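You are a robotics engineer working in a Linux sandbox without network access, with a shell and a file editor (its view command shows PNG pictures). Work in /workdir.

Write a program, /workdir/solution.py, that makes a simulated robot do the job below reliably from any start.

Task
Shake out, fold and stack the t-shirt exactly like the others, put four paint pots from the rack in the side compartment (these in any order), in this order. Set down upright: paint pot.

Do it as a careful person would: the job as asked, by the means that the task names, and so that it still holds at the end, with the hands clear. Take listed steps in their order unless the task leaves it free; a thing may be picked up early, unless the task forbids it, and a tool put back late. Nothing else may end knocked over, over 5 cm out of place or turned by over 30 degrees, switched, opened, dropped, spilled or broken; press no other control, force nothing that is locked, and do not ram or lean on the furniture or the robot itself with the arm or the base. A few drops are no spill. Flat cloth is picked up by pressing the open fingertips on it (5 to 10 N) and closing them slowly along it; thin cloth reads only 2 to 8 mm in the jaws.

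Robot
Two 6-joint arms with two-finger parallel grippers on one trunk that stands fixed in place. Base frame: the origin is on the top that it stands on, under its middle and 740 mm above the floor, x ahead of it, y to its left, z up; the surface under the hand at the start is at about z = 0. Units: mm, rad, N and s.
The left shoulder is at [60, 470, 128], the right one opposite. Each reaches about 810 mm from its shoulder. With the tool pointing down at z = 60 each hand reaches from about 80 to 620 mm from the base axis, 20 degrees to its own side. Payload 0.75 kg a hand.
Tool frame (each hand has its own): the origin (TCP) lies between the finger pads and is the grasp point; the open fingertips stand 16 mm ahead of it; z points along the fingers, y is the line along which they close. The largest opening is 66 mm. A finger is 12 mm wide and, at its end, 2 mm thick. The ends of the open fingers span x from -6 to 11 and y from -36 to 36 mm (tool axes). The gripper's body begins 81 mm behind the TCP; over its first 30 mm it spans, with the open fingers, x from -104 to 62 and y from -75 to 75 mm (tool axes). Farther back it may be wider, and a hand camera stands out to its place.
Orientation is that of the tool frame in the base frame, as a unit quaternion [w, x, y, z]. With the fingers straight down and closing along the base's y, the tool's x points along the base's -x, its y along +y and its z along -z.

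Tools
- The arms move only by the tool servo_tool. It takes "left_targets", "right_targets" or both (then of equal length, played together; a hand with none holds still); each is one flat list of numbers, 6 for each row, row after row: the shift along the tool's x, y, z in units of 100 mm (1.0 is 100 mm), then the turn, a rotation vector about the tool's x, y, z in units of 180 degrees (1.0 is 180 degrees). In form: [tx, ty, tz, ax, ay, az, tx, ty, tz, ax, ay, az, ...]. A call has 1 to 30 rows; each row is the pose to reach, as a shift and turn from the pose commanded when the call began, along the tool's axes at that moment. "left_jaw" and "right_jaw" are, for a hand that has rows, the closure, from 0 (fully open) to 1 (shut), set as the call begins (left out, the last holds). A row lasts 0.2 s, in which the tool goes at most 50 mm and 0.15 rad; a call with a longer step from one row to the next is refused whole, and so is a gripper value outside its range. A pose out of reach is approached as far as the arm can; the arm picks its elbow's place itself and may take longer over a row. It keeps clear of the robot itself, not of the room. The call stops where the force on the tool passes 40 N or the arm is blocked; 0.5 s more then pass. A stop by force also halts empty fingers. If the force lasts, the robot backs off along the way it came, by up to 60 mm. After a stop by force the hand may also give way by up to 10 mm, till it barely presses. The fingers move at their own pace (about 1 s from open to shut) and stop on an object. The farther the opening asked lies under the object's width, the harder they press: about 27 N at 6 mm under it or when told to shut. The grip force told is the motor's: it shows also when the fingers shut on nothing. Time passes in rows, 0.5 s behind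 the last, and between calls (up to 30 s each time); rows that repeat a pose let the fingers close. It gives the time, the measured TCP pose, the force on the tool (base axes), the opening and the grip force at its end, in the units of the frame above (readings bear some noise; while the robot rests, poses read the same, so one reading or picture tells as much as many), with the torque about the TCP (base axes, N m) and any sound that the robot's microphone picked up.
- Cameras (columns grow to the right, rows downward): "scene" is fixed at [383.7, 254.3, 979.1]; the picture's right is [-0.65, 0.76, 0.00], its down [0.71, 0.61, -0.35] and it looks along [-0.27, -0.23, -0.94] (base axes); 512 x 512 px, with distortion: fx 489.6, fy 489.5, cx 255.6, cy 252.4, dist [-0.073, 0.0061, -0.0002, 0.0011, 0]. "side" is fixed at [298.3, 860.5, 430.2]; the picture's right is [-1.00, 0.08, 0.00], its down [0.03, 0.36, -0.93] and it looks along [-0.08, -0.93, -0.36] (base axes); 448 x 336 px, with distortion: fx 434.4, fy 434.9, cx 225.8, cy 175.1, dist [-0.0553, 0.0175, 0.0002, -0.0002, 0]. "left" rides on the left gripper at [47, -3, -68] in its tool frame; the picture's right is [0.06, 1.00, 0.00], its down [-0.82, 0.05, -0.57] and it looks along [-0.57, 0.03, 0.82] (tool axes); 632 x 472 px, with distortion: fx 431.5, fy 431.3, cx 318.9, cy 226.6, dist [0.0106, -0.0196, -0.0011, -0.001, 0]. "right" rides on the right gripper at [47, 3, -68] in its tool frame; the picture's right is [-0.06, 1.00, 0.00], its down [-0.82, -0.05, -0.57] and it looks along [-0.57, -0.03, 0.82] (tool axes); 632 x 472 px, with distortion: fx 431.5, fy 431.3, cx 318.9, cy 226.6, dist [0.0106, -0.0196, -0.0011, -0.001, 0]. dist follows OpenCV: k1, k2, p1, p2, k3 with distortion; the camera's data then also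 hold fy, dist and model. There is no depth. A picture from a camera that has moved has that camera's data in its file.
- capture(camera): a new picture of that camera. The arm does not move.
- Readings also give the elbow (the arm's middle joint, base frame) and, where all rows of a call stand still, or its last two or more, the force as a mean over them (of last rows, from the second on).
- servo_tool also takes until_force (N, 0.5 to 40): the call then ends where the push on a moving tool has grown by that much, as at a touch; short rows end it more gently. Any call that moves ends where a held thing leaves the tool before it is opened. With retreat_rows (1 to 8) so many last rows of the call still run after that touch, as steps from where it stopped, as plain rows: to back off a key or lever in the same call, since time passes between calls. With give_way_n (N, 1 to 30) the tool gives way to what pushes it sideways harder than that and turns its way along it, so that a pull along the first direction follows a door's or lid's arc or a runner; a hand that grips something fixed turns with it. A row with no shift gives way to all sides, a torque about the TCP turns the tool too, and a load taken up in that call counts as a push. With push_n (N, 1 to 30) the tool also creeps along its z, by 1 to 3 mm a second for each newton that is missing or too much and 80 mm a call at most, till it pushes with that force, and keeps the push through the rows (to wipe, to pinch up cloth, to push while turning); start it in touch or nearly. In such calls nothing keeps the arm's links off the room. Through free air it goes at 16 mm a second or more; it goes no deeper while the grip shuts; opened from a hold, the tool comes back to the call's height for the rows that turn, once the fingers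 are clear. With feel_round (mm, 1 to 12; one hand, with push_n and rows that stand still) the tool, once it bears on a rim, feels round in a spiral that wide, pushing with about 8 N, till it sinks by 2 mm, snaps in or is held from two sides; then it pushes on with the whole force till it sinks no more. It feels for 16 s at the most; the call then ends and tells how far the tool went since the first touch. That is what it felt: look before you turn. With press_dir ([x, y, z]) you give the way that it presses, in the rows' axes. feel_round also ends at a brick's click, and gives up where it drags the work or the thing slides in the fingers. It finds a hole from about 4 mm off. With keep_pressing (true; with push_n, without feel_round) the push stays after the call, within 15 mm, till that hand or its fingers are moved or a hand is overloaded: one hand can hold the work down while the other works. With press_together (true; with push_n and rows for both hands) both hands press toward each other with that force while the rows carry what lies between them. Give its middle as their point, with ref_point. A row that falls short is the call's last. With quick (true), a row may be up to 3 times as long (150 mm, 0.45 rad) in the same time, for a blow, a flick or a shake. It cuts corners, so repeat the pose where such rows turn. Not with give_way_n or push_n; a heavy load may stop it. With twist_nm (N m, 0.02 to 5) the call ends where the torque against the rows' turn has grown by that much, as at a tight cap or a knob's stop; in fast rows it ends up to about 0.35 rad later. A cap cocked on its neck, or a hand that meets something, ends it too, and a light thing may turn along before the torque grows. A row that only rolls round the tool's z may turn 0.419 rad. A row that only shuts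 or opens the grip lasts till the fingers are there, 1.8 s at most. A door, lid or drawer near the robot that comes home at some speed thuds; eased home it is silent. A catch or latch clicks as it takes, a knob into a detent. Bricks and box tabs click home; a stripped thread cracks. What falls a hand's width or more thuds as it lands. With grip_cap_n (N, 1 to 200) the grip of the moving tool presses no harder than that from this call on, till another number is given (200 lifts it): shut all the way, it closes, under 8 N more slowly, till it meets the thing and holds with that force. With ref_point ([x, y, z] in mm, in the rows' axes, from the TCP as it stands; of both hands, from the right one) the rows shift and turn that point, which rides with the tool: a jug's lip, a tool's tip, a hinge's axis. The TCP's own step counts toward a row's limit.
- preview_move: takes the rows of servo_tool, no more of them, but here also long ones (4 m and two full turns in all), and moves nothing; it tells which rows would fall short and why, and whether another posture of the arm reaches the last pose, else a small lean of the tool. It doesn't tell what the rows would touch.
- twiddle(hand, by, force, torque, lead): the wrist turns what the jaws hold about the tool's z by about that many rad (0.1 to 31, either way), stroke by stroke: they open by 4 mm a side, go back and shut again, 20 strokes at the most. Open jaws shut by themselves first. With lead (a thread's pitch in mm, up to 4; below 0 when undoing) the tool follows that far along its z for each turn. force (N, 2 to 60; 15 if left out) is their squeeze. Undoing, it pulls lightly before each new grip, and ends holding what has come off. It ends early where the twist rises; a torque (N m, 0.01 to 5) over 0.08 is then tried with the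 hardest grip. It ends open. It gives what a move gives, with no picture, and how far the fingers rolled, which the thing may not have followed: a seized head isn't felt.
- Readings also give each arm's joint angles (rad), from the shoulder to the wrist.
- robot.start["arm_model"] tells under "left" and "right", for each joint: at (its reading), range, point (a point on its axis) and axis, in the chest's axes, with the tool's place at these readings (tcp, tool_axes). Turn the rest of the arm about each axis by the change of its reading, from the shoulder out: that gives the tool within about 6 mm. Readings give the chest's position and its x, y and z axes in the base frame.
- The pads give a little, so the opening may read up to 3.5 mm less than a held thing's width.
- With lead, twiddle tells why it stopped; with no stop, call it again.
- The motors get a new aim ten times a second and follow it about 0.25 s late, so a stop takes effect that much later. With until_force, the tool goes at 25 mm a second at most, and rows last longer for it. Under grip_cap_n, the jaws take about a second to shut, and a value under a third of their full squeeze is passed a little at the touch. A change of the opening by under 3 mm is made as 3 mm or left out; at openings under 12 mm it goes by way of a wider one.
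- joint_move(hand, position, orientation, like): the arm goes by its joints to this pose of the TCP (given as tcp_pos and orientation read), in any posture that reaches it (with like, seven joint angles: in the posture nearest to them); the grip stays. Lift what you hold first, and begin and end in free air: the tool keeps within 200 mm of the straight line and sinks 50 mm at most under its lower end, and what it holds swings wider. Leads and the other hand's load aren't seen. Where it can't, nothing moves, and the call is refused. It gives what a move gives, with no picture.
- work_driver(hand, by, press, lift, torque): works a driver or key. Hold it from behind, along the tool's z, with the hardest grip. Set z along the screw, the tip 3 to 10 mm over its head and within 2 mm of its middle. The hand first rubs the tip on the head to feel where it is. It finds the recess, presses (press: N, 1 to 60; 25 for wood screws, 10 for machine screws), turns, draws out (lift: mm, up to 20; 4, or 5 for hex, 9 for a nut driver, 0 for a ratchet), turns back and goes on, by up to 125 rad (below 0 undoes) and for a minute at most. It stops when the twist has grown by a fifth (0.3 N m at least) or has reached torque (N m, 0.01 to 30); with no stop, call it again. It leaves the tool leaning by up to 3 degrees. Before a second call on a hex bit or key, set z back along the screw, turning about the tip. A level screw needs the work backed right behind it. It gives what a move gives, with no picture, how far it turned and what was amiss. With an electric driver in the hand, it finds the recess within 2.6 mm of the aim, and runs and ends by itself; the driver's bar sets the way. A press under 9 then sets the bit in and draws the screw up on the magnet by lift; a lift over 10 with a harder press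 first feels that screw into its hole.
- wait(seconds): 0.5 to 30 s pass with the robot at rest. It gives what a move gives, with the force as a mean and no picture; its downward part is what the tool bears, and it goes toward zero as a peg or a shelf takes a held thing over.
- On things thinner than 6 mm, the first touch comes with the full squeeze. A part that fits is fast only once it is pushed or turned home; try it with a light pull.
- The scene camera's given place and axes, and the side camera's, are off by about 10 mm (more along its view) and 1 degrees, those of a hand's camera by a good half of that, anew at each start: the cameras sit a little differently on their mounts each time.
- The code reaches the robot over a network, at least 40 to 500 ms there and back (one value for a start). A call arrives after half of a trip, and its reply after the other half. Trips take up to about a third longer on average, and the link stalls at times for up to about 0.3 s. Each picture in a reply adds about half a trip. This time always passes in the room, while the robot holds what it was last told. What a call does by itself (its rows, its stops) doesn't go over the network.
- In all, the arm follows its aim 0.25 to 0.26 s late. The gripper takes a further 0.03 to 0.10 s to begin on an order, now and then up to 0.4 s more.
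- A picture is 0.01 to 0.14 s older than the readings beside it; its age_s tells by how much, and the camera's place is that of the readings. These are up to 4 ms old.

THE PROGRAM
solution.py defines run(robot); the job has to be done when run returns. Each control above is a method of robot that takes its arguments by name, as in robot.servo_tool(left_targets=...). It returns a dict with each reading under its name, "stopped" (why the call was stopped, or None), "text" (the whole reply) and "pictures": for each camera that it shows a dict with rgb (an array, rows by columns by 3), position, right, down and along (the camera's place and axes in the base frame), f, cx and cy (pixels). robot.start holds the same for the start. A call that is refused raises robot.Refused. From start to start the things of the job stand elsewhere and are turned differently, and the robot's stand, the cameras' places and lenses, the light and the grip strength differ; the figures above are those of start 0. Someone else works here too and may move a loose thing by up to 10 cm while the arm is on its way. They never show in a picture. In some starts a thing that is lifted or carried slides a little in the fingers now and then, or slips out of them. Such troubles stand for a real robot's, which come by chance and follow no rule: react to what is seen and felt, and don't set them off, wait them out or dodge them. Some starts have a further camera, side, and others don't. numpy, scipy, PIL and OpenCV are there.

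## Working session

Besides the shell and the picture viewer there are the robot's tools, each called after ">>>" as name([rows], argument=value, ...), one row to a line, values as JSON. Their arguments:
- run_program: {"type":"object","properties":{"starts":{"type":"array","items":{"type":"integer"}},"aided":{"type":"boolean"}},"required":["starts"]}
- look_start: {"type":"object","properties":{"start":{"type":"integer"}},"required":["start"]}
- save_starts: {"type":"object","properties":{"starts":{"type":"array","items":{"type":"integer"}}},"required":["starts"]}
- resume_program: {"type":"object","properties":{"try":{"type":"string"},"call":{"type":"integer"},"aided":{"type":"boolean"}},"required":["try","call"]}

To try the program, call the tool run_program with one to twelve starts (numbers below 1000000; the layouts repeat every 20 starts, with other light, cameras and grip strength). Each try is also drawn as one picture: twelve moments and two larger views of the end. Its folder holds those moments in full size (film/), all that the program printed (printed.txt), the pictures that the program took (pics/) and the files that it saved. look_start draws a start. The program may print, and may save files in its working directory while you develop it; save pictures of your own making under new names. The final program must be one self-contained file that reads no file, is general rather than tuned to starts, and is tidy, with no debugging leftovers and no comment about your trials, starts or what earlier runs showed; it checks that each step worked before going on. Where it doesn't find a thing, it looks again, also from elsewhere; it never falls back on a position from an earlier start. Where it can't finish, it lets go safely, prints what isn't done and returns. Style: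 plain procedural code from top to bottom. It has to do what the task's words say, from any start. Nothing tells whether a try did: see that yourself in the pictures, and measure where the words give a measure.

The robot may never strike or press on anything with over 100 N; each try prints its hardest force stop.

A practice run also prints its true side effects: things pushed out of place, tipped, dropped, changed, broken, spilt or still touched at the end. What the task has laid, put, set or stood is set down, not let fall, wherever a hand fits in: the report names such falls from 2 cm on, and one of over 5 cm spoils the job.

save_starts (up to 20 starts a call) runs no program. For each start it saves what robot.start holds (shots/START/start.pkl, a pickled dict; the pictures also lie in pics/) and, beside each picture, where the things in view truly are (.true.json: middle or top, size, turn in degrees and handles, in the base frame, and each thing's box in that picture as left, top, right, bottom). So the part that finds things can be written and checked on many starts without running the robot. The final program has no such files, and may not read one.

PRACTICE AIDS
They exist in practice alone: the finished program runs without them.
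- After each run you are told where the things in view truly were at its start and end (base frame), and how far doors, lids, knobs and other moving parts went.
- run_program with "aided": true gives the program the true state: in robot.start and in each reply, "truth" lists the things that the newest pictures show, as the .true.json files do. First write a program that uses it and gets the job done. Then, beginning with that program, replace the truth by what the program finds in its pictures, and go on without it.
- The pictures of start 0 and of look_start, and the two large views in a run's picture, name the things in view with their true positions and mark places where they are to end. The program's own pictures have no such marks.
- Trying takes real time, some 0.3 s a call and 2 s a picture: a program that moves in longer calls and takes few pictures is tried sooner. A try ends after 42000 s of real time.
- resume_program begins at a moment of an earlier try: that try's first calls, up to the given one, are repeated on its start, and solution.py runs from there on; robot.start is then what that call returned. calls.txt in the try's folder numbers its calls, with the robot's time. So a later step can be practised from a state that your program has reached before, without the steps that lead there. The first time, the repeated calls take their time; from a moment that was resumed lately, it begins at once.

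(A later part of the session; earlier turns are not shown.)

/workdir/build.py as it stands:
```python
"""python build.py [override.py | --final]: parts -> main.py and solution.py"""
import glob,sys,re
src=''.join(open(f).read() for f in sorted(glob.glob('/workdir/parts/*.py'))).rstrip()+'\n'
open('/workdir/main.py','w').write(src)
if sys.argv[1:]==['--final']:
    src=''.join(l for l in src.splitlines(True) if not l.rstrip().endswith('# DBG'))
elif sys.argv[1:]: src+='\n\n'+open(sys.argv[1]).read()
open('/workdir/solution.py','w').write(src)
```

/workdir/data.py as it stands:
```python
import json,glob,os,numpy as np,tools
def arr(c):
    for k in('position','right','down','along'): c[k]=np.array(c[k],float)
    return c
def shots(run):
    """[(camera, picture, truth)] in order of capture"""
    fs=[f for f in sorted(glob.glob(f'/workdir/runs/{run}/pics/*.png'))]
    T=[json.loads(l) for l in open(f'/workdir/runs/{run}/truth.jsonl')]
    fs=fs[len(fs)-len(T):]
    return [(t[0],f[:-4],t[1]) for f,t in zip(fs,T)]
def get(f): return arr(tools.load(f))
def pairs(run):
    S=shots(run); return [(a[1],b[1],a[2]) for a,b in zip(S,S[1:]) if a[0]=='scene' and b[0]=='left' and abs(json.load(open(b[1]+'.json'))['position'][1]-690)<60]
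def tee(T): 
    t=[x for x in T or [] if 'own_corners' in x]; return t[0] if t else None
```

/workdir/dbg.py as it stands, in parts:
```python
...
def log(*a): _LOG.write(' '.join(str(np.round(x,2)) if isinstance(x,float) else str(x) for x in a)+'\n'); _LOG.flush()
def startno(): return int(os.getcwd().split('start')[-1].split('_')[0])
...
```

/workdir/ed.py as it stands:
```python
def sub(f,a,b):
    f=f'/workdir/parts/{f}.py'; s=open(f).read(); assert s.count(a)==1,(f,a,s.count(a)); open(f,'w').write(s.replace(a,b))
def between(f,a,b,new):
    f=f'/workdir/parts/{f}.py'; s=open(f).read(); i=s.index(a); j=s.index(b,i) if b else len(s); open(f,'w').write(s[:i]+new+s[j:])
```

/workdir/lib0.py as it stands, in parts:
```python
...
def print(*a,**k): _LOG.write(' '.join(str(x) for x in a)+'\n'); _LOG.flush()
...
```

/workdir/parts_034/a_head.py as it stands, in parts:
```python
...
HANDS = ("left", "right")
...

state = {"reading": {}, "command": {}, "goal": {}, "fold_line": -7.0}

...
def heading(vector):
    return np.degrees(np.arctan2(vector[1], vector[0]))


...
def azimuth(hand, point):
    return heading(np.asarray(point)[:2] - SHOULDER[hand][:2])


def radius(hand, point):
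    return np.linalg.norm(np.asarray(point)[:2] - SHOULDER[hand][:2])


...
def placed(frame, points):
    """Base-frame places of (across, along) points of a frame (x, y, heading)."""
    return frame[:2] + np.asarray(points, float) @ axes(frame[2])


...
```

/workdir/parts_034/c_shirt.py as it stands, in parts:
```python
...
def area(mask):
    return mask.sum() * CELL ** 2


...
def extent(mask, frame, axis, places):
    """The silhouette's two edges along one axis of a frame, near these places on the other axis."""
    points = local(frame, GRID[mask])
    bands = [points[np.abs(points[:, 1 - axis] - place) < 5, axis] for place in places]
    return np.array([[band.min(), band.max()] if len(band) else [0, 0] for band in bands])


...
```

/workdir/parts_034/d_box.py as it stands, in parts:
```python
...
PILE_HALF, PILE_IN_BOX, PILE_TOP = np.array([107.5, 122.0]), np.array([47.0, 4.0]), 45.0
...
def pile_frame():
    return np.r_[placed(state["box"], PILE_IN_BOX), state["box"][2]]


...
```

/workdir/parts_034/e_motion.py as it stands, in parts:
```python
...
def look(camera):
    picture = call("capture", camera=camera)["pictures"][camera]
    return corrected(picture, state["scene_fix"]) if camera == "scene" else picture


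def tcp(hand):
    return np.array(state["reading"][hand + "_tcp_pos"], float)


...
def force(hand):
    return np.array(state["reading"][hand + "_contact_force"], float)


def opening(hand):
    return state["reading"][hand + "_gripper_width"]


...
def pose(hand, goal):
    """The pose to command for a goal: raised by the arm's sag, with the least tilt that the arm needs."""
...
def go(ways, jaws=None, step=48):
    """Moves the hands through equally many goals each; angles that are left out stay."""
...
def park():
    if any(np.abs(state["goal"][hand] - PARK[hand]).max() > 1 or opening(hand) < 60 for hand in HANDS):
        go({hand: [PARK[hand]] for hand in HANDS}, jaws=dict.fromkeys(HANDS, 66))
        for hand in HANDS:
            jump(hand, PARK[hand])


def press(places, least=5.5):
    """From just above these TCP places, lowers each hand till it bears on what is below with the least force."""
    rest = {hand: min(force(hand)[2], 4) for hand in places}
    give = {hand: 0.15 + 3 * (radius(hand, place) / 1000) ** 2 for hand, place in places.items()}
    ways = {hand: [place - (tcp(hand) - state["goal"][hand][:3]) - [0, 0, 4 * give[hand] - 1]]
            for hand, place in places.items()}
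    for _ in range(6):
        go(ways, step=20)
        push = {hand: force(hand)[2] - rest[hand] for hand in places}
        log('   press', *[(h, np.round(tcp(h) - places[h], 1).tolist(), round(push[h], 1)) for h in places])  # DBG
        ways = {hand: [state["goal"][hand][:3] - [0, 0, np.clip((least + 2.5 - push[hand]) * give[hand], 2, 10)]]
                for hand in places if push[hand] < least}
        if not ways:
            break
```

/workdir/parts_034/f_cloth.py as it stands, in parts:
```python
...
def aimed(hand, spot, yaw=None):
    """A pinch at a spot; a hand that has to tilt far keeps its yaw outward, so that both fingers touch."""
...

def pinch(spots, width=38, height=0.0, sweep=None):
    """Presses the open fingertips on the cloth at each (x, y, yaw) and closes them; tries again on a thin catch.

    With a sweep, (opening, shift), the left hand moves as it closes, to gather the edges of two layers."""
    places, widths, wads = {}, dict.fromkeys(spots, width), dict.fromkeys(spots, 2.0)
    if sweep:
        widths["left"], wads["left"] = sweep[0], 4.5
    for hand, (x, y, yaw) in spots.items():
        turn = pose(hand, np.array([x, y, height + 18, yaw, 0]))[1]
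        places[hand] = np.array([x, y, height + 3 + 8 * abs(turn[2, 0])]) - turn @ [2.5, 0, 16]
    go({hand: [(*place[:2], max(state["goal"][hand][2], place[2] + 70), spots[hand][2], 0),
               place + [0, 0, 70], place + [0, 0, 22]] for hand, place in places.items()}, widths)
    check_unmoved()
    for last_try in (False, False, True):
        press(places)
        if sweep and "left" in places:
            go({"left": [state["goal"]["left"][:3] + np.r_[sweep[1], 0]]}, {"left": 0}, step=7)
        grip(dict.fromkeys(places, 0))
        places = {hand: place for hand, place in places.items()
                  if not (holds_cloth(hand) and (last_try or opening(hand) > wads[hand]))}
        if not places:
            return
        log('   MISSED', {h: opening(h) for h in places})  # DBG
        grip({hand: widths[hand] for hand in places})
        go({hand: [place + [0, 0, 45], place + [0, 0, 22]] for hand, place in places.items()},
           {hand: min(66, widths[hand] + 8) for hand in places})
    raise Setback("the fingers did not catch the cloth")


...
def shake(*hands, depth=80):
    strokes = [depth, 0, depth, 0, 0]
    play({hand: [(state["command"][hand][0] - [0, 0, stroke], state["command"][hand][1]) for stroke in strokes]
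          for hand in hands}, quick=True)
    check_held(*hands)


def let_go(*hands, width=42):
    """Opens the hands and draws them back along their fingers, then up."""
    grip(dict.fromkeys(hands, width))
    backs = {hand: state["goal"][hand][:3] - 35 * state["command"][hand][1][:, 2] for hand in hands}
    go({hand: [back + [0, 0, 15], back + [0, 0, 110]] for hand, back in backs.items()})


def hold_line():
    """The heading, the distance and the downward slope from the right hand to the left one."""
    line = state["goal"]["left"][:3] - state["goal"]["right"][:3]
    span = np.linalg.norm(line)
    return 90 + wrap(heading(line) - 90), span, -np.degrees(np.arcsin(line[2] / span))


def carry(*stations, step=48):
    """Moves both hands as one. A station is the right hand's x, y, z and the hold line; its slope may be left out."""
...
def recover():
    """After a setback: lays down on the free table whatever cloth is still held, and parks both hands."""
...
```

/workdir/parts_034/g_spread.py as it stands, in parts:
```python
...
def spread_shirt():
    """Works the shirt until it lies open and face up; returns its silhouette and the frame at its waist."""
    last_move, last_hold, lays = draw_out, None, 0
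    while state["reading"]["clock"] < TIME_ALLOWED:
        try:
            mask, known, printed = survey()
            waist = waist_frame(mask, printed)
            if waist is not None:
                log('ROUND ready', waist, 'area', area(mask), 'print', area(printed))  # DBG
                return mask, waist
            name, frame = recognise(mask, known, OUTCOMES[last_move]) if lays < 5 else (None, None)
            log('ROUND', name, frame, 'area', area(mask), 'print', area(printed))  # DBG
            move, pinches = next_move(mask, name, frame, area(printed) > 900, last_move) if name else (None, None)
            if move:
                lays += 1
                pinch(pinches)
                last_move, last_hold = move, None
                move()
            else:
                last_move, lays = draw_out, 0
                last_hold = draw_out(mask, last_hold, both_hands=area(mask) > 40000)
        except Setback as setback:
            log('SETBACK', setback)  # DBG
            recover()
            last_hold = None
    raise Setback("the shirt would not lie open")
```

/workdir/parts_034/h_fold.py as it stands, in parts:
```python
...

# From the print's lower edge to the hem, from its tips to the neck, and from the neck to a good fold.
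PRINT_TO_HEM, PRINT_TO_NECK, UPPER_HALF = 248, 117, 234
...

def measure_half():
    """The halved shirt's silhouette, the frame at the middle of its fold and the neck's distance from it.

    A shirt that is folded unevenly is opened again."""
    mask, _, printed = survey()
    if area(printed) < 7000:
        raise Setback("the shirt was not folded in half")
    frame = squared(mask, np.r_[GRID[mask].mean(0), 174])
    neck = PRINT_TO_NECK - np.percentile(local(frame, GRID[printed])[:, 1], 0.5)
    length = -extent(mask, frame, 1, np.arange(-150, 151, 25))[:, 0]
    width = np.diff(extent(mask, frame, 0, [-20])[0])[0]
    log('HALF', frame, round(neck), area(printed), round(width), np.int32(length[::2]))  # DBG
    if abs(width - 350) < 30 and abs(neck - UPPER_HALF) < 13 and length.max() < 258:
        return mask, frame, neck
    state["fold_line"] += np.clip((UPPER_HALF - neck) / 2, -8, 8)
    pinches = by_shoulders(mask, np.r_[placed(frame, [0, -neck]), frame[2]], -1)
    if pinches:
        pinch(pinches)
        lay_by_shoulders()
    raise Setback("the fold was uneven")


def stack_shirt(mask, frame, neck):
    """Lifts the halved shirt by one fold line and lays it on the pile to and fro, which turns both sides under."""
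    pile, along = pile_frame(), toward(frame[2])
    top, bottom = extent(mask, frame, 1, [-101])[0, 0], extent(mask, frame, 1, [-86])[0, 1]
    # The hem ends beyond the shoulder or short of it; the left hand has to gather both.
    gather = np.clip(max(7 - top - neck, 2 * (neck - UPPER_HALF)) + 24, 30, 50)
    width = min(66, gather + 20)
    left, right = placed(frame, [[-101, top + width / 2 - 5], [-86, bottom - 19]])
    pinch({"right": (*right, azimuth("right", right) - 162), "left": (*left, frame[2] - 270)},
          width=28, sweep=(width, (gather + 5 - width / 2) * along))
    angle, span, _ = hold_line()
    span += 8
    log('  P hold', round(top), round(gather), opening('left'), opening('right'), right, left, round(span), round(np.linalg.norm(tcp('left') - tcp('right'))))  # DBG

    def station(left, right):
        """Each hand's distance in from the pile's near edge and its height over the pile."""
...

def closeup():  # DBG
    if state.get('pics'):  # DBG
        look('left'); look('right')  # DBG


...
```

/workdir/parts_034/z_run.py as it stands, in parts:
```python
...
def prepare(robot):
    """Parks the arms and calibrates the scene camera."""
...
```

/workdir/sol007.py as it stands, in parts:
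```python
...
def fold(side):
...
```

View /workdir/v/b.png

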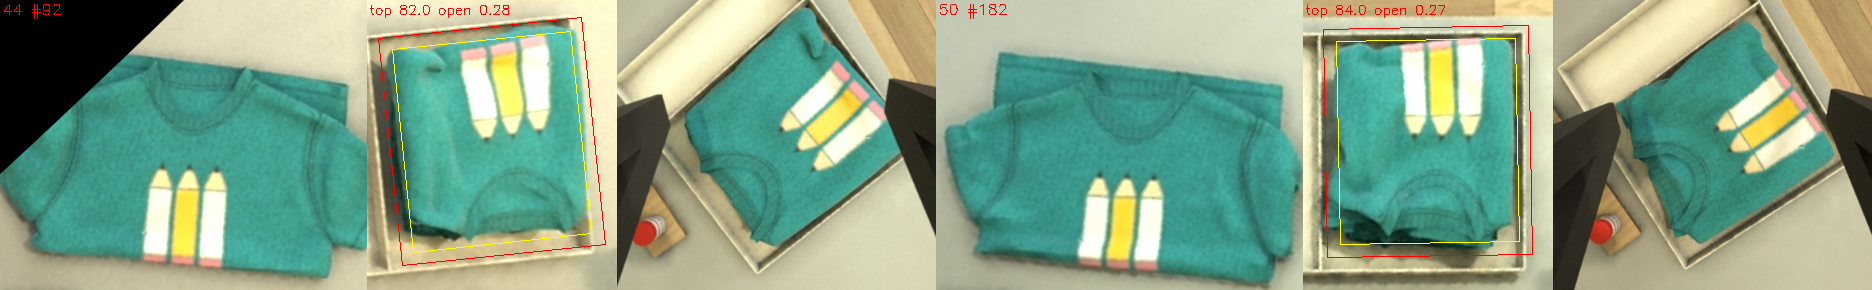

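View /workdir/v/a.png

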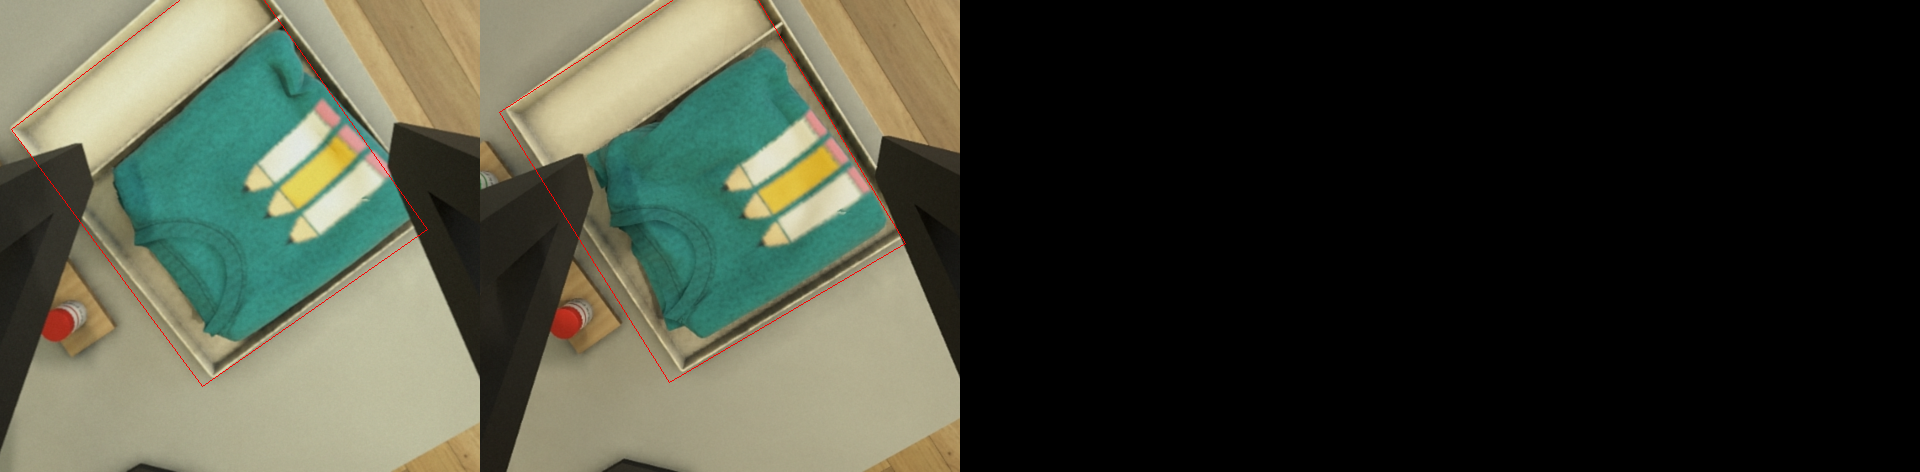

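```bash
cd /workdir && ls runs/034_start50 runs/034_start50/film; tail -3 runs/034_start50/truth.jsonl | cut -c1-1500
```

```text
runs/034_start50:
calls.txt
film
film.png
fix.npy
log.txt
pics
printed.txt
solution.py
text.txt
truth.jsonl

runs/034_start50/film:
00_0s.png
01_21s.png
02_45s.png
03_69s.png
04_104s.png
05_139s.png
06_185s.png
07_252s.png
08_319s.png
09_369s.png
10_401s.png
11_441s.png
["scene", [{"name": "teal t-shirt", "centre": [392.0, -173.0, 59.0], "corners": [[488.0, -74.0, 61.0], [283.0, -57.0, 49.0], [255.0, -254.0, 55.0], [496.0, -274.0, 67.0]], "top_z": 84.0, "own_corners": [[277.0, -170.0, 47.0], [279.0, -83.0, 42.0], [391.0, -177.0, 53.0], [372.0, -122.0, 47.0]], "lies_open": 0.27, "neck": [281.0, -184.0, 59.0]}, {"name": "paint pot", "centre": [154.0, -9.0, 30.0], "size": [33.0, 33.0, 48.0], "yaw": 93.0, "tilt": 0, "foot_top_z": [6.0, 54.0]}, {"name": "side compartment", "top": [378.0, -8.0, 4.0], "size": [88.0, 289.0], "yaw": 90.0}, {"name": "paint pot", "centre": [157.0, -69.0, 30.0], "size": [33.0, 33.0, 48.0], "yaw": 93.0, "tilt": 0, "foot_top_z": [6.0, 54.0]}, {"name": "paint pot", "centre": [163.0, -189.0, 30.0], "size": [33.0, 33.0, 48.0], "yaw": 93.0, "tilt": 0, "foot_top_z": [6.0, 54.0]}, {"name": "paint pot", "centre": [160.0, -129.0, 30.0], "size": [33.0, 33.0, 48.0], "yaw": 93.0, "tilt": 0, "foot_top_z": [6.0, 54.0]}, {"name": "folded t-shirt", "centre": [383.0, -180.0, 35.0], "size": [215.0, 244.0, 21.0], "yaw": 91.0, "tilt": 0, "foot_top_z": [25.0, 45.0]}, {"name": "folded t-shirt", "centre": [376.0, -183.0, 14.0], "size": [215.0, 244.0, 21.0], "yaw": 90.0, "tilt": 0, "foot_top_z": [2.0, 26.0]}, {"name": "gift box", "centre": [379.0, -133.0, 15.0], "size": [345.0, 295.0, 30.0], "yaw": 90.0, "tilt": 0, "foot_top_z": [0.0, 30.0]}, {"name":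 "rack", "centre": [158.0, -99.0, 5.0], "size": [260.0, 62.0, 10.0], "yaw": 93.0, "tilt": 0, "f
["right", [{"name": "teal t-shirt", "centre": [392.0, -173.0, 59.0], "corners": [[488.0, -74.0, 61.0], [283.0, -57.0, 49.0], [255.0, -254.0, 55.0], [496.0, -274.0, 67.0]], "top_z": 84.0, "own_corners": [[277.0, -170.0, 47.0], [279.0, -83.0, 42.0], [391.0, -177.0, 53.0], [372.0, -122.0, 47.0]], "lies_open": 0.27, "neck": [281.0, -184.0, 59.0]}, {"name": "paint pot", "centre": [154.0, -9.0, 30.0], "size": [33.0, 33.0, 48.0], "yaw": 93.0, "tilt": 0, "foot_top_z": [6.0, 54.0]}, {"name": "side compartment", "top": [378.0, -8.0, 4.0], "size": [88.0, 289.0], "yaw": 90.0}, {"name": "paint pot", "centre": [157.0, -69.0, 30.0], "size": [33.0, 33.0, 48.0], "yaw": 93.0, "tilt": 0, "foot_top_z": [6.0, 54.0]}, {"name": "paint pot", "centre": [163.0, -189.0, 30.0], "size": [33.0, 33.0, 48.0], "yaw": 93.0, "tilt": 0, "foot_top_z": [6.0, 54.0]}, {"name": "paint pot", "centre": [160.0, -129.0, 30.0], "size": [33.0, 33.0, 48.0], "yaw": 93.0, "tilt": 0, "foot_top_z": [6.0, 54.0]}, {"name": "folded t-shirt", "centre": [383.0, -180.0, 35.0], "size": [215.0, 244.0, 21.0], "yaw": 91.0, "tilt": 0, "foot_top_z": [25.0, 45.0]}, {"name": "rack", "centre": [158.0, -99.0, 5.0], "size": [260.0, 62.0, 10.0], "yaw": 93.0, "tilt": 0, "foot_top_z": [0.0, 10.0]}, {"name": "folded t-shirt", "centre": [376.0, -183.0, 14.0], "size": [215.0, 244.0, 21.0], "yaw": 90.0, "tilt": 0, "foot_top_z": [2.0, 26.0]}, {"name": "gift box", "centre": [379.0, -133.0, 15.0], "size": [345.0, 295.0, 30.0], "yaw": 90.0, "tilt": 0, "f
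["right", [{"name": "teal t-shirt", "centre": [392.0, -173.0, 59.0], "corners": [[488.0, -74.0, 61.0], [283.0, -57.0, 49.0], [255.0, -254.0, 55.0], [496.0, -274.0, 67.0]], "top_z": 84.0, "own_corners": [[277.0, -170.0, 47.0], [279.0, -83.0, 42.0], [391.0, -177.0, 53.0], [372.0, -122.0, 47.0]], "lies_open": 0.27, "neck": [281.0, -184.0, 59.0]}, {"name": "paint pot", "centre": [154.0, -9.0, 30.0], "size": [33.0, 33.0, 48.0], "yaw": 93.0, "tilt": 0, "foot_top_z": [6.0, 54.0]}, {"name": "side compartment", "top": [378.0, -8.0, 4.0], "size": [88.0, 289.0], "yaw": 90.0}, {"name": "paint pot", "centre": [157.0, -69.0, 30.0], "size": [33.0, 33.0, 48.0], "yaw": 93.0, "tilt": 0, "foot_top_z": [6.0, 54.0]}, {"name": "paint pot", "centre": [163.0, -189.0, 30.0], "size": [33.0, 33.0, 48.0], "yaw": 93.0, "tilt": 0, "foot_top_z": [6.0, 54.0]}, {"name": "paint pot", "centre": [160.0, -129.0, 30.0], "size": [33.0, 33.0, 48.0], "yaw": 93.0, "tilt": 0, "foot_top_z": [6.0, 54.0]}, {"name": "folded t-shirt", "centre": [383.0, -180.0, 35.0], "size": [215.0, 244.0, 21.0], "yaw": 91.0, "tilt": 0, "foot_top_z": [25.0, 45.0]}, {"name": "folded t-shirt", "centre": [376.0, -183.0, 14.0], "size": [215.0, 244.0, 21.0], "yaw": 90.0, "tilt": 0, "foot_top_z": [2.0, 26.0]}, {"name": "gift box", "centre": [379.0, -133.0, 15.0], "size": [345.0, 295.0, 30.0], "yaw": 90.0, "tilt": 0, "foot_top_z": [0.0, 30.0]}], 212]
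```

View /workdir/runs/034_start50/film.png

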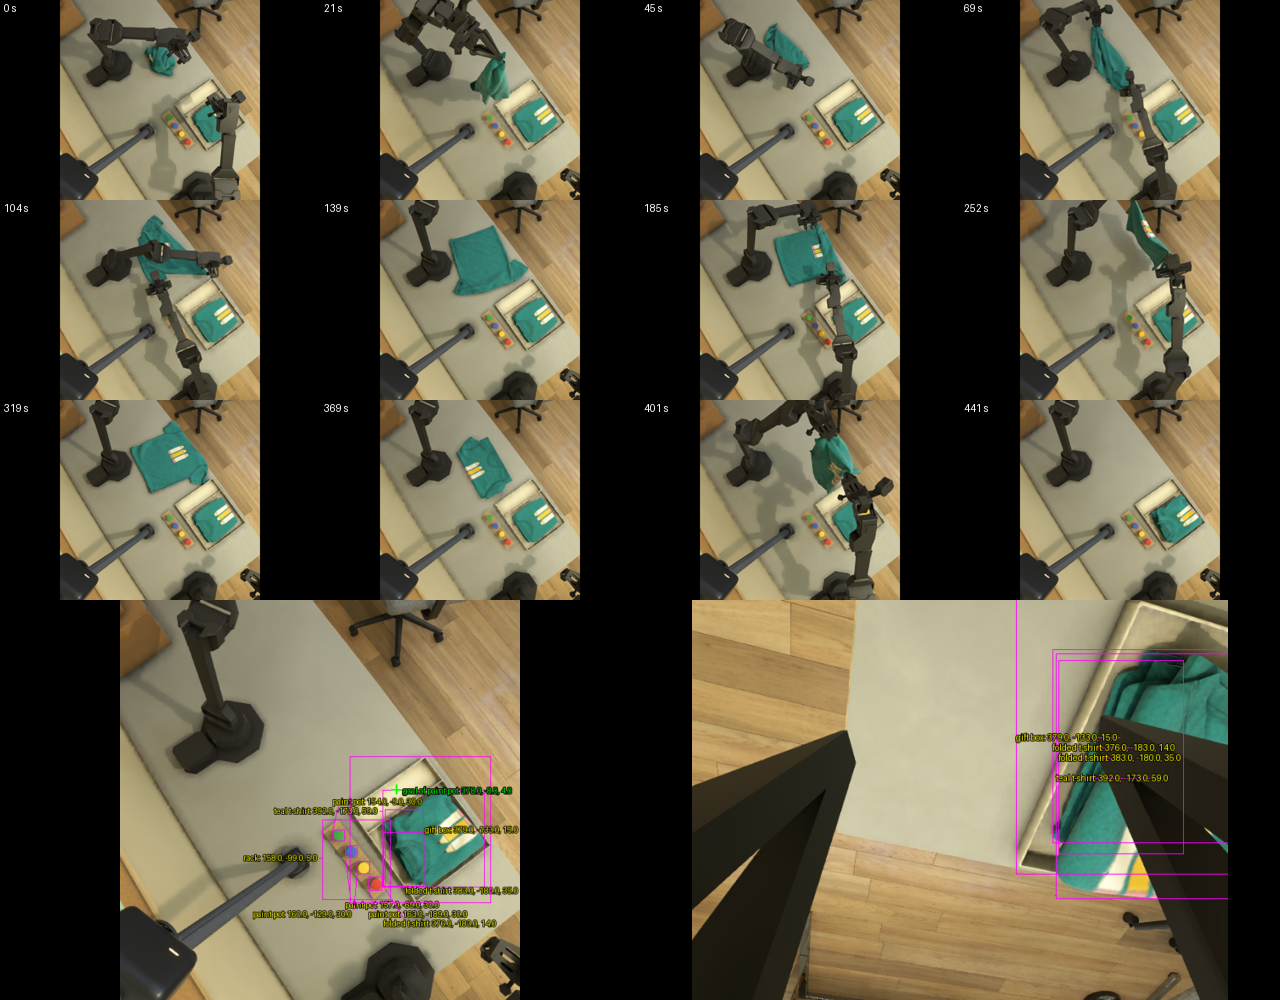

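```bash
cd /workdir && python tc.py 033 32 33 35 37 40 41 42 43; python tc.py 034 44 50; grep -h "P hold" runs/033_start{32,33,35,37,40,41,42,43}/log.txt; python stk.py 033 32 33 35 37 40 41 42 43
```

```text
32 out [[18, -34], [-42, -7], [6, -23], [-16, -2]] mid [-12, 18] neck [-7, -98] 58.0 own [[-3, -96], [-87, -101], [-5, 20], [-58, 7]] top 92.0 aim [-1, 1] -0.9
33 out [[-2, -11], [-30, 13], [-18, -2], [-8, 4]] mid [4, 14] neck [22, -103] 62.0 own [[-7, -105], [-63, -119], [38, 4], [-33, 52]] top 87.0 aim [4, 2] -1.1
35 out [[0, -46], [-16, -24], [-6, 10], [20, -19]] mid [2, 27] neck [-29, -96] 65.0 own [[-8, -56], [-14, -34], [24, 46], [-20, 6]] top 91.0 aim [3, 3] -0.8
37 out [[2, -25], [-38, 11], [-32, -3], [-26, -37]] mid [-11, -7] neck [-16, -128] 46.0 own [[-46, -106], [-11, -84], [12, 2], [-65, -46]] top 92.0 aim [3, 2] -0.3
40 out [[14, -30], [-36, 6], [-2, -1], [-12, -9]] mid [-10, 11] neck [-22, -104] 64.0 own [[-10, -114], [-78, -101], [8, 33], [-47, -29]] top 86.0 aim [-3, 3] -0.7
41 out [[-4, -28], [-26, 7], [-14, -17], [-10, -24]] mid [1, 1] neck [9, -112] 64.0 own [[1, -122], [-71, -116], [28, -34], [-26, -8]] top 94.0 aim [0, 1] 0.0
42 out [[2, -7], [-24, 1], [-28, -20], [-8, -16]] mid [1, -4] neck [-3, -117] 53.0 own [[4, -118], [-99, -118], [20, -47], [-46, -17]] top 93.0 aim [1, 3] -1.1
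43 out [[6, -39], [-36, -17], [-4, -2], [-20, 9]] mid [-7, 30] neck [-1, -111] 48.0 own [[-47, -16], [-12, -31], [10, -4], [-32, 1]] top 97.0 aim [2, 2] -0.7
44 out [[-2, -34], [-8, -24], [-2, 2], [-2, 2]] mid [-4, 19] neck [17, -103] 53.0 own [[-20, -86], [-86, -98], [1, 6], [-62, 16]] top 82.0 aim [2, 0] -0.4
50 out [[18, -24], [-36, 7], [-4, -15], [-12, -11]] mid [-7, 9] neck [2, -102] 59.0 own [[-12, -106], [-99, -102], [-3, 8], [-58, -10]] top 84.0 aim [-1, 2] -0.4
  P hold -105 -230 27 7.1 3.2 [220.6 208.4] [409.4 173.8] 194 179
  P hold -101 -257 50 4.4 2.1 [213.4 232.4] [420.5 191.4] 194 191
  P hold -74 -243 50 4.2 3.9 [216.4 221.2] [412.6 213.2] 181 171
  P hold -77 -237 41 5.1 3.2 [222.8 203.9] [414.2 199.2] 187 182
  P hold -87 -245 50 6.2 4.0 [222.5 211.6] [417.9 192.4] 182 173
  P hold -99 -240 48 5.0 2.3 [212.3 208.9] [402.7 173.9] 184 177
  P hold -103 -237 42 7.0 2.6 [220.3 207.2] [408.3 168.4] 184 178
  P hold -95 -232 32 4.2 3.6 [218.8 207.4] [408.8 179.1] 188 180
```

View /workdir/v/a.png

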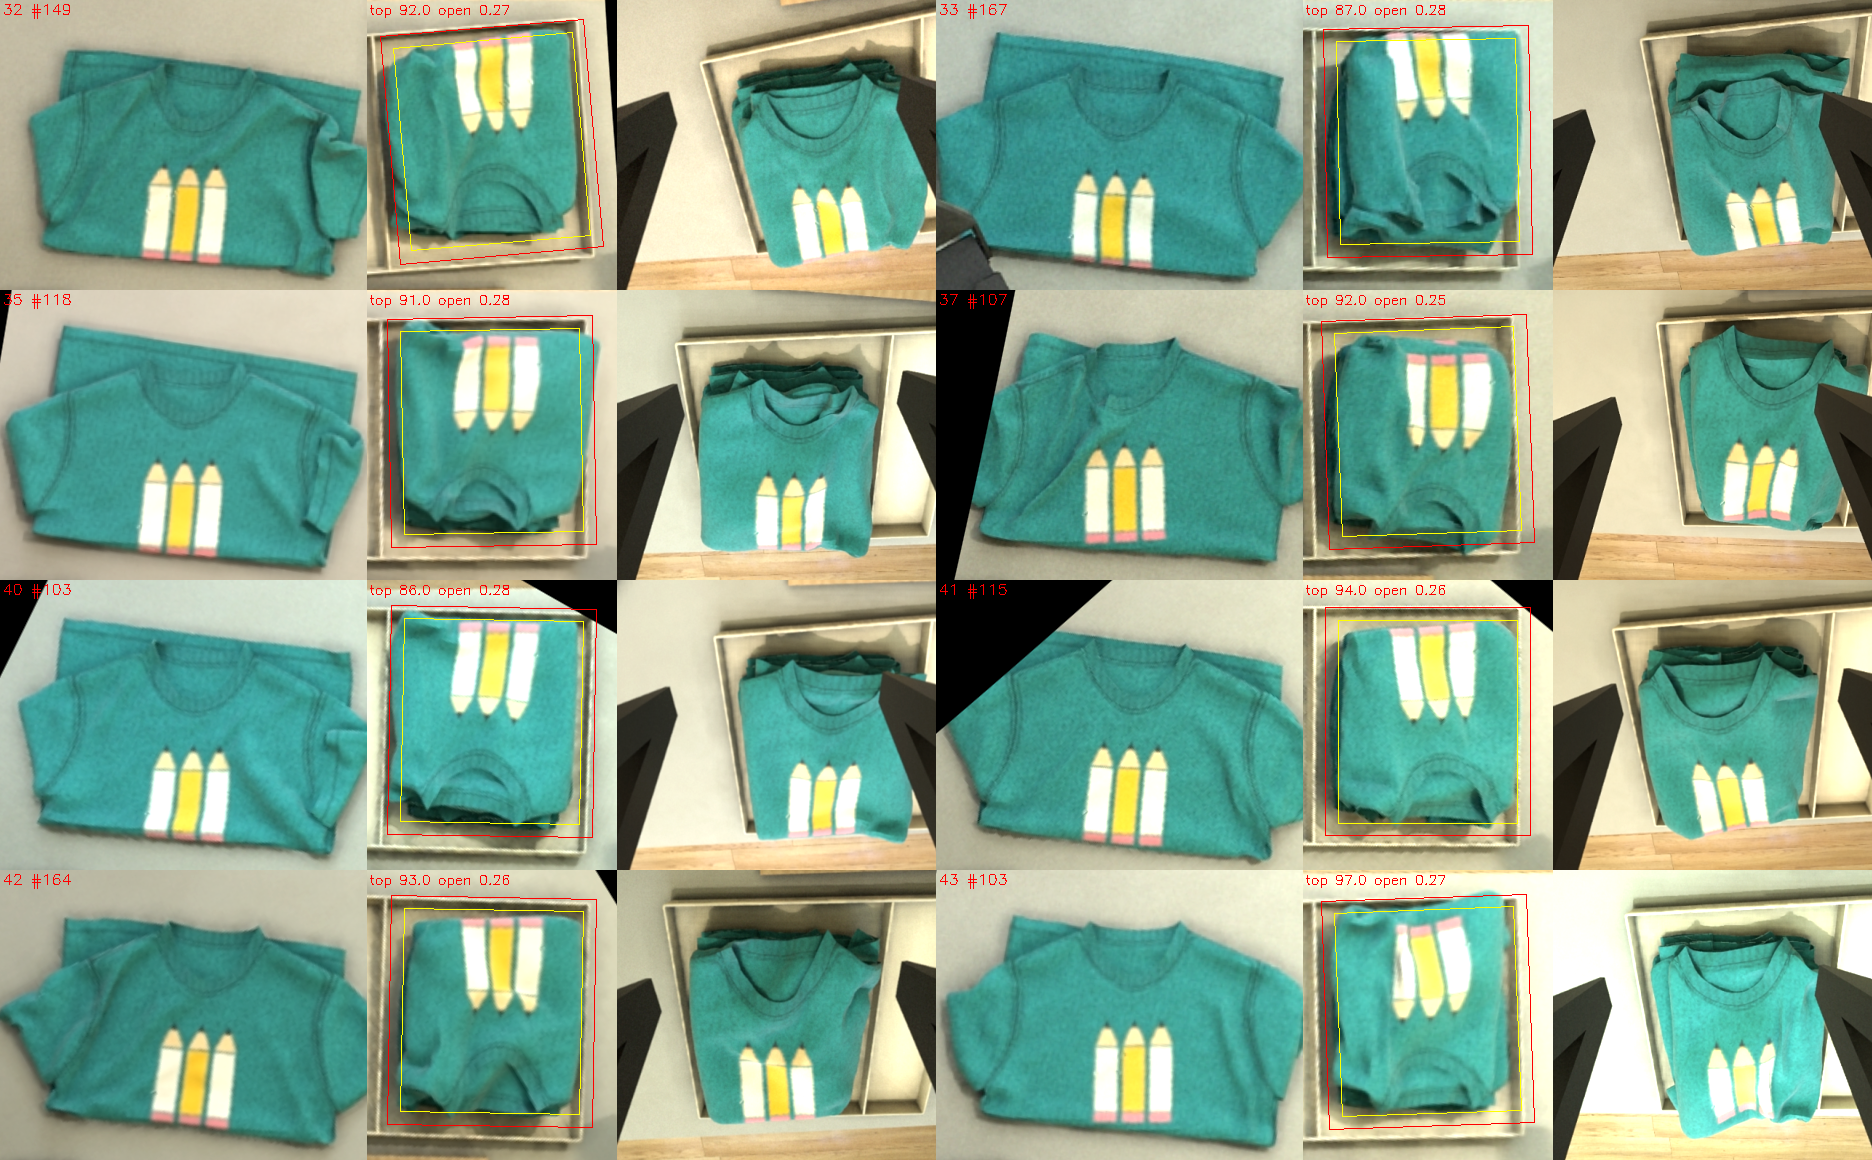

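```bash
cd /workdir && cat > e1.py <<'E'
from ed import *
sub('e_motion','rest = {hand: min(force(hand)[2], 4) for hand in places}','rest = {hand: np.clip(force(hand)[2], 0, 4) for hand in places}')
sub('e_motion','for _ in range(6):\n        go(ways, step=20)','for _ in range(7):\n        go(ways, step=20)')
sub('f_cloth','def pinch(spots, width=38, height=0.0, sweep=None):','def pinch(spots, height=0.0, sweep=None):')
sub('f_cloth','dict.fromkeys(spots, width), dict.fromkeys(spots, 2.0)','dict.fromkeys(spots, 38), dict.fromkeys(spots, 2.0)')
sub('f_cloth','sweep[0], 4.5','sweep[0], 4.3')
sub('f_cloth','''        go({hand: [place + [0, 0, 45], place + [0, 0, 22]] for hand, place in places.items()},
           {hand: min(66, widths[hand] + 8) for hand in places})
''','''        go({hand: [place + [0, 0, 80]] for hand, place in places.items()},
           {hand: min(66, widths[hand] + 6) for hand in places})
        go({hand: [place + [0, 0, 22]] for hand, place in places.items()})
''')
sub('a_head','"fold_line": -7.0','"fold_line": -1.0')
between('h_fold','# From the print','def measure_half','''# From the print's tips to the neck, and from the neck to a good fold.
PRINT_TO_NECK, UPPER_HALF = 117, 233
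# Where the left and the right hand pass while stacking: in from the pile's near edge, and above the pile.
STACK_PATH = [((-90, 400), (-90, 400)), ((-3, 327), (57, 355)), ((181, 164), (248, 208)),
              ((90, 112), (113, 135)), ((27, 50), (29, 55)), ((29, 28), (29, 28))]


def fold_in_half(mask, printed, frame):
    """Lifts the shirt by the middle of both sides and draws it down again with its lower half underneath."""
    # A print that is partly covered or rumpled lies lower than it would on a flat shirt.
    line = state["fold_line"] + np.interp(area(printed), [8000, 10000], [-10, 0])
    places = np.arange(20, 110, 15)
    sides = np.array([line, 1]) @ np.polyfit(places, extent(mask, frame, 0, places), 1)
    right, left = placed(frame, np.c_[sides + [16, -16], [line, line]])
    log('  F hold', frame, right, left, round(radius('right', right)), [round(line, 1)])  # DBG
    pinch({"right": aimed("right", right, frame[2] + 90), "left": aimed("left", left, frame[2] + 90)})
    angle, span, _ = hold_line()
    carry((*right, 150, angle, span - 8), (450, 115, 330, 84, span + 4), step=36)
    span += 4
    shake(*HANDS, depth=45)
    carry((612, 58, 270, 86, span), (612, 58, 185, 86, span), step=36)
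    carry((555, 115, 175, 86, span), (400, 128, 90, 85, span), (205, 138, 32, 84, span), step=36)
    let_go(*HANDS, width=34)


''')
between('h_fold','    left, right = placed(frame, [[-101, top','def closeup','''    left, right = placed(frame, [[-101, top + width / 2 - 5], [-86, bottom - 21]])
    pinch({"right": (*right, azimuth("right", right) - 162), "left": (*left, frame[2] - 270)},
          sweep=(width, (gather + 5 - width / 2) * along))
    angle, span, _ = hold_line()
    span += 8
    log('  P hold', round(top), round(gather), opening('left'), opening('right'), right, left, round(span), round(np.linalg.norm(tcp('left') - tcp('right'))))  # DBG
    carry((*right, 150, angle, span - 12), (260, 150, 400, angle + 20, span), (330, 40, 450, 80, span), step=36)
    shake(*HANDS, depth=50)
    lay_on_pile(pile, span)


def over_pile(pile, span, left, right):
    """The station at which each hand is at its place of STACK_PATH."""
    aside, rise = np.subtract(right, left)
    length = np.sqrt(span ** 2 - aside ** 2 - rise ** 2)
    return (*placed(pile, [right[0] - PILE_HALF[0], length / 2 + 11]), PILE_TOP + right[1],
            pile[2] + 180 - heading([length, aside]), span, np.degrees(np.arcsin(rise / span)))


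def lay_on_pile(pile, span):
    stations = [over_pile(pile, span, *places) for places in STACK_PATH]
    for part in (stations[:1], stations[1:2], stations[2:3], stations[3:]):
        carry(*part, step=30)
    let_go(*HANDS, width=30)


''')
between('h_fold','def closeup',None,'')
sub('g_spread','return mask, waist','return mask, printed, waist')
sub('g_spread','returns its silhouette and the frame at its waist','returns its silhouette, its print and the frame at its waist')
sub('g_spread','area(printed) > 900','area(printed) > 500')
E
python e1.py
cat > o_exp.py <<'E'
class TimeUp(Exception): pass
_survey = survey
def survey():
    if state['reading']['clock'] > CAP: raise TimeUp
    return _survey()
CAP = 410
H = STACK_PATH[:3]
VARIANTS = {
 'A': STACK_PATH,
 'B': H + [((110, 85), (130, 100)), ((15, 36), (15, 40)), ((13, 28), (13, 28))],
 'C': H + [((150, 70), (180, 85)), ((5, 28), (5, 30))],
 'D': H + [((90, 112), (113, 135)), ((5, 50), (5, 55)), ((0, 28), (0, 28))],
 'E': [H[0], ((17, 327), (77, 355)), ((201, 164), (268, 208)), ((155, 75), (185, 90)), ((5, 28), (5, 30))],
 'F': H + [((150, 70), (180, 85)), ((-20, 30), (-20, 32)), ((12, 26), (12, 26))],
}
def lay_on_pile(pile, span):
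    names = list(VARIANTS); k = dbg.startno() % len(names); names = names[k:] + names[:k]
    for name in names:
        stations = [over_pile(pile, span, *places) for places in VARIANTS[name]]
        first = stations[:1] if name == names[0] else [over_pile(pile, span, (0, 200), (0, 200)), stations[0]]
        carry(*first, step=30 if name == names[0] else 44)
        for part in (stations[1:2], stations[2:3], stations[3:]):
            carry(*part, step=30)
        log('VARIANT', name); look('scene')
    let_go(*HANDS, width=30)
def inspect(tag):
    pile = pile_frame()
    park(); log(tag); look('scene')
    go({'right': [(*placed(pile, [25, 0]), 400, pile[2] - 90, -33)], 'left': [(*placed(pile, [-290, 0]), 130, -90, 25)]}); look('right'); look('left'); park()
def pat():
    pile = pile_frame()
    for spots in (((-80, -75), (-80, 90)), ((-80, 0),)):
        for a in spots:
            spot = placed(pile, a); place = np.r_[spot, PILE_TOP + 26]
            go({'right': [(*spot, 170, pile[2] + 90), place + [0, 0, 70], place + [0, 0, 40]]}, {'right': 25})
            press({'right': place}); log('PAT', a, tcp('right'))
            go({'right': [place + [0, 0, 90]]})
def run(robot):
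    prepare(robot)
    try:
        while True:
            try:
                fold_in_half(*spread_shirt())
                stack_shirt(*measure_half())
                inspect('STACKED')
                pat()
                inspect('STACKED patted')
                break
            except Setback as setback:
                log('SETBACK', setback)
                recover()
    except TimeUp:
        log('TIMEUP')
E
python build.py o_exp.py && timeout 500 python dry.py 033_start42 128,147,164,164,164 0 2>&1 | tail -40; python - <<'E'
import numpy as np, main as M
for hand,g in (('right',(365,-205,400,-90,-33)),('right',(385,-195,400,-84,-33)),('left',(370,110,130,-90,25))):
    p,R=M.pose(hand,np.array(g,float)); c=p+R@[47,0,-68]; a=R@[-.57,0,.82]; print(p,R[:,2].round(2),c.round(),a.round(2),(c+a*(55-c[2])/a[2]).round())
E
```

```text
robot time 255.60000000000005
BOX [ 353.5 -151.7   -1.6] pile [ 358.1 -198.8   -1.1] wall 20 0.08
   fits {'open': 0.72, 'by sleeve +1': 0.72, 'by sleeve -1': 0.69}
ROUND None None area 153620.0 print 0.0
   NEAR left [164 373 341] r=142
   far end [517.9  32. ] 622 679
BOX [ 353.9 -151.7   -2.1] pile [ 357.5 -198.8   -0.8] wall 20 0.08
   body [448.2 288.7 166. ] [339 339 338 340 339 337 339 336 334] -8 [225 235 222]
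ROUND ready [448.2 288.7 166. ] area 130336.0 print 8148.0
  F hold [448.2 288.7 166. ] [421.2 137.9] [495.6 436.9] 707 [-10.3]
   NEAR left [238 458  33] r=179
   NEAR left [238 458  33] r=179
   NEAR left [238 458  33] r=179
   NEAR left [244 458 178] r=185
BOX [ 353.7 -151.7   -1.9] pile [ 357.6 -198.7   -0.8] wall 20 0.08
HALF [210.4 294.9 173.4] 234 10696.0 346 [234 237 247 238 241 240 234]
   MISSED {'left': 3.5}
   MISSED {'left': 3.5}
  P hold -237 35 3.5 3.5 [222.3 206.9] [412.3 169.9] 189 181
VARIANT A
VARIANT B
VARIANT C
VARIANT D
VARIANT E
VARIANT F
STACKED
PAT (-80, -75) [ 283.8 -116.4   36.9]
PAT (-80, 90) [ 448.7 -121.9   21.7]
PAT (-80, 0) [ 358.7 -118.9   31. ]
STACKED patted

[ 365.  -205.   408.9] [-0.   0.5 -0.8] [ 365. -203.  492.] [ 0. -0. -1.] [ 365. -216.   55.]
[ 385.  -195.   409.9] [-0.1  0.5 -0.8] [ 385. -193.  493.] [ 0. -0. -1.] [ 386. -206.   55.]
[370.  110.  142.3] [ 0.  -0.4 -0.9] [370. 181. 184.] [ 0.  -0.9 -0.5] [370. -41.  55.]
```

```bash
cd /workdir && sed -i 's/placed(pile, \[25, 0\]), 400/placed(pile, [-5, 0]), 400/' o_exp.py && python build.py o_exp.py && cp -r parts parts_035
```

```text
(no output)
```

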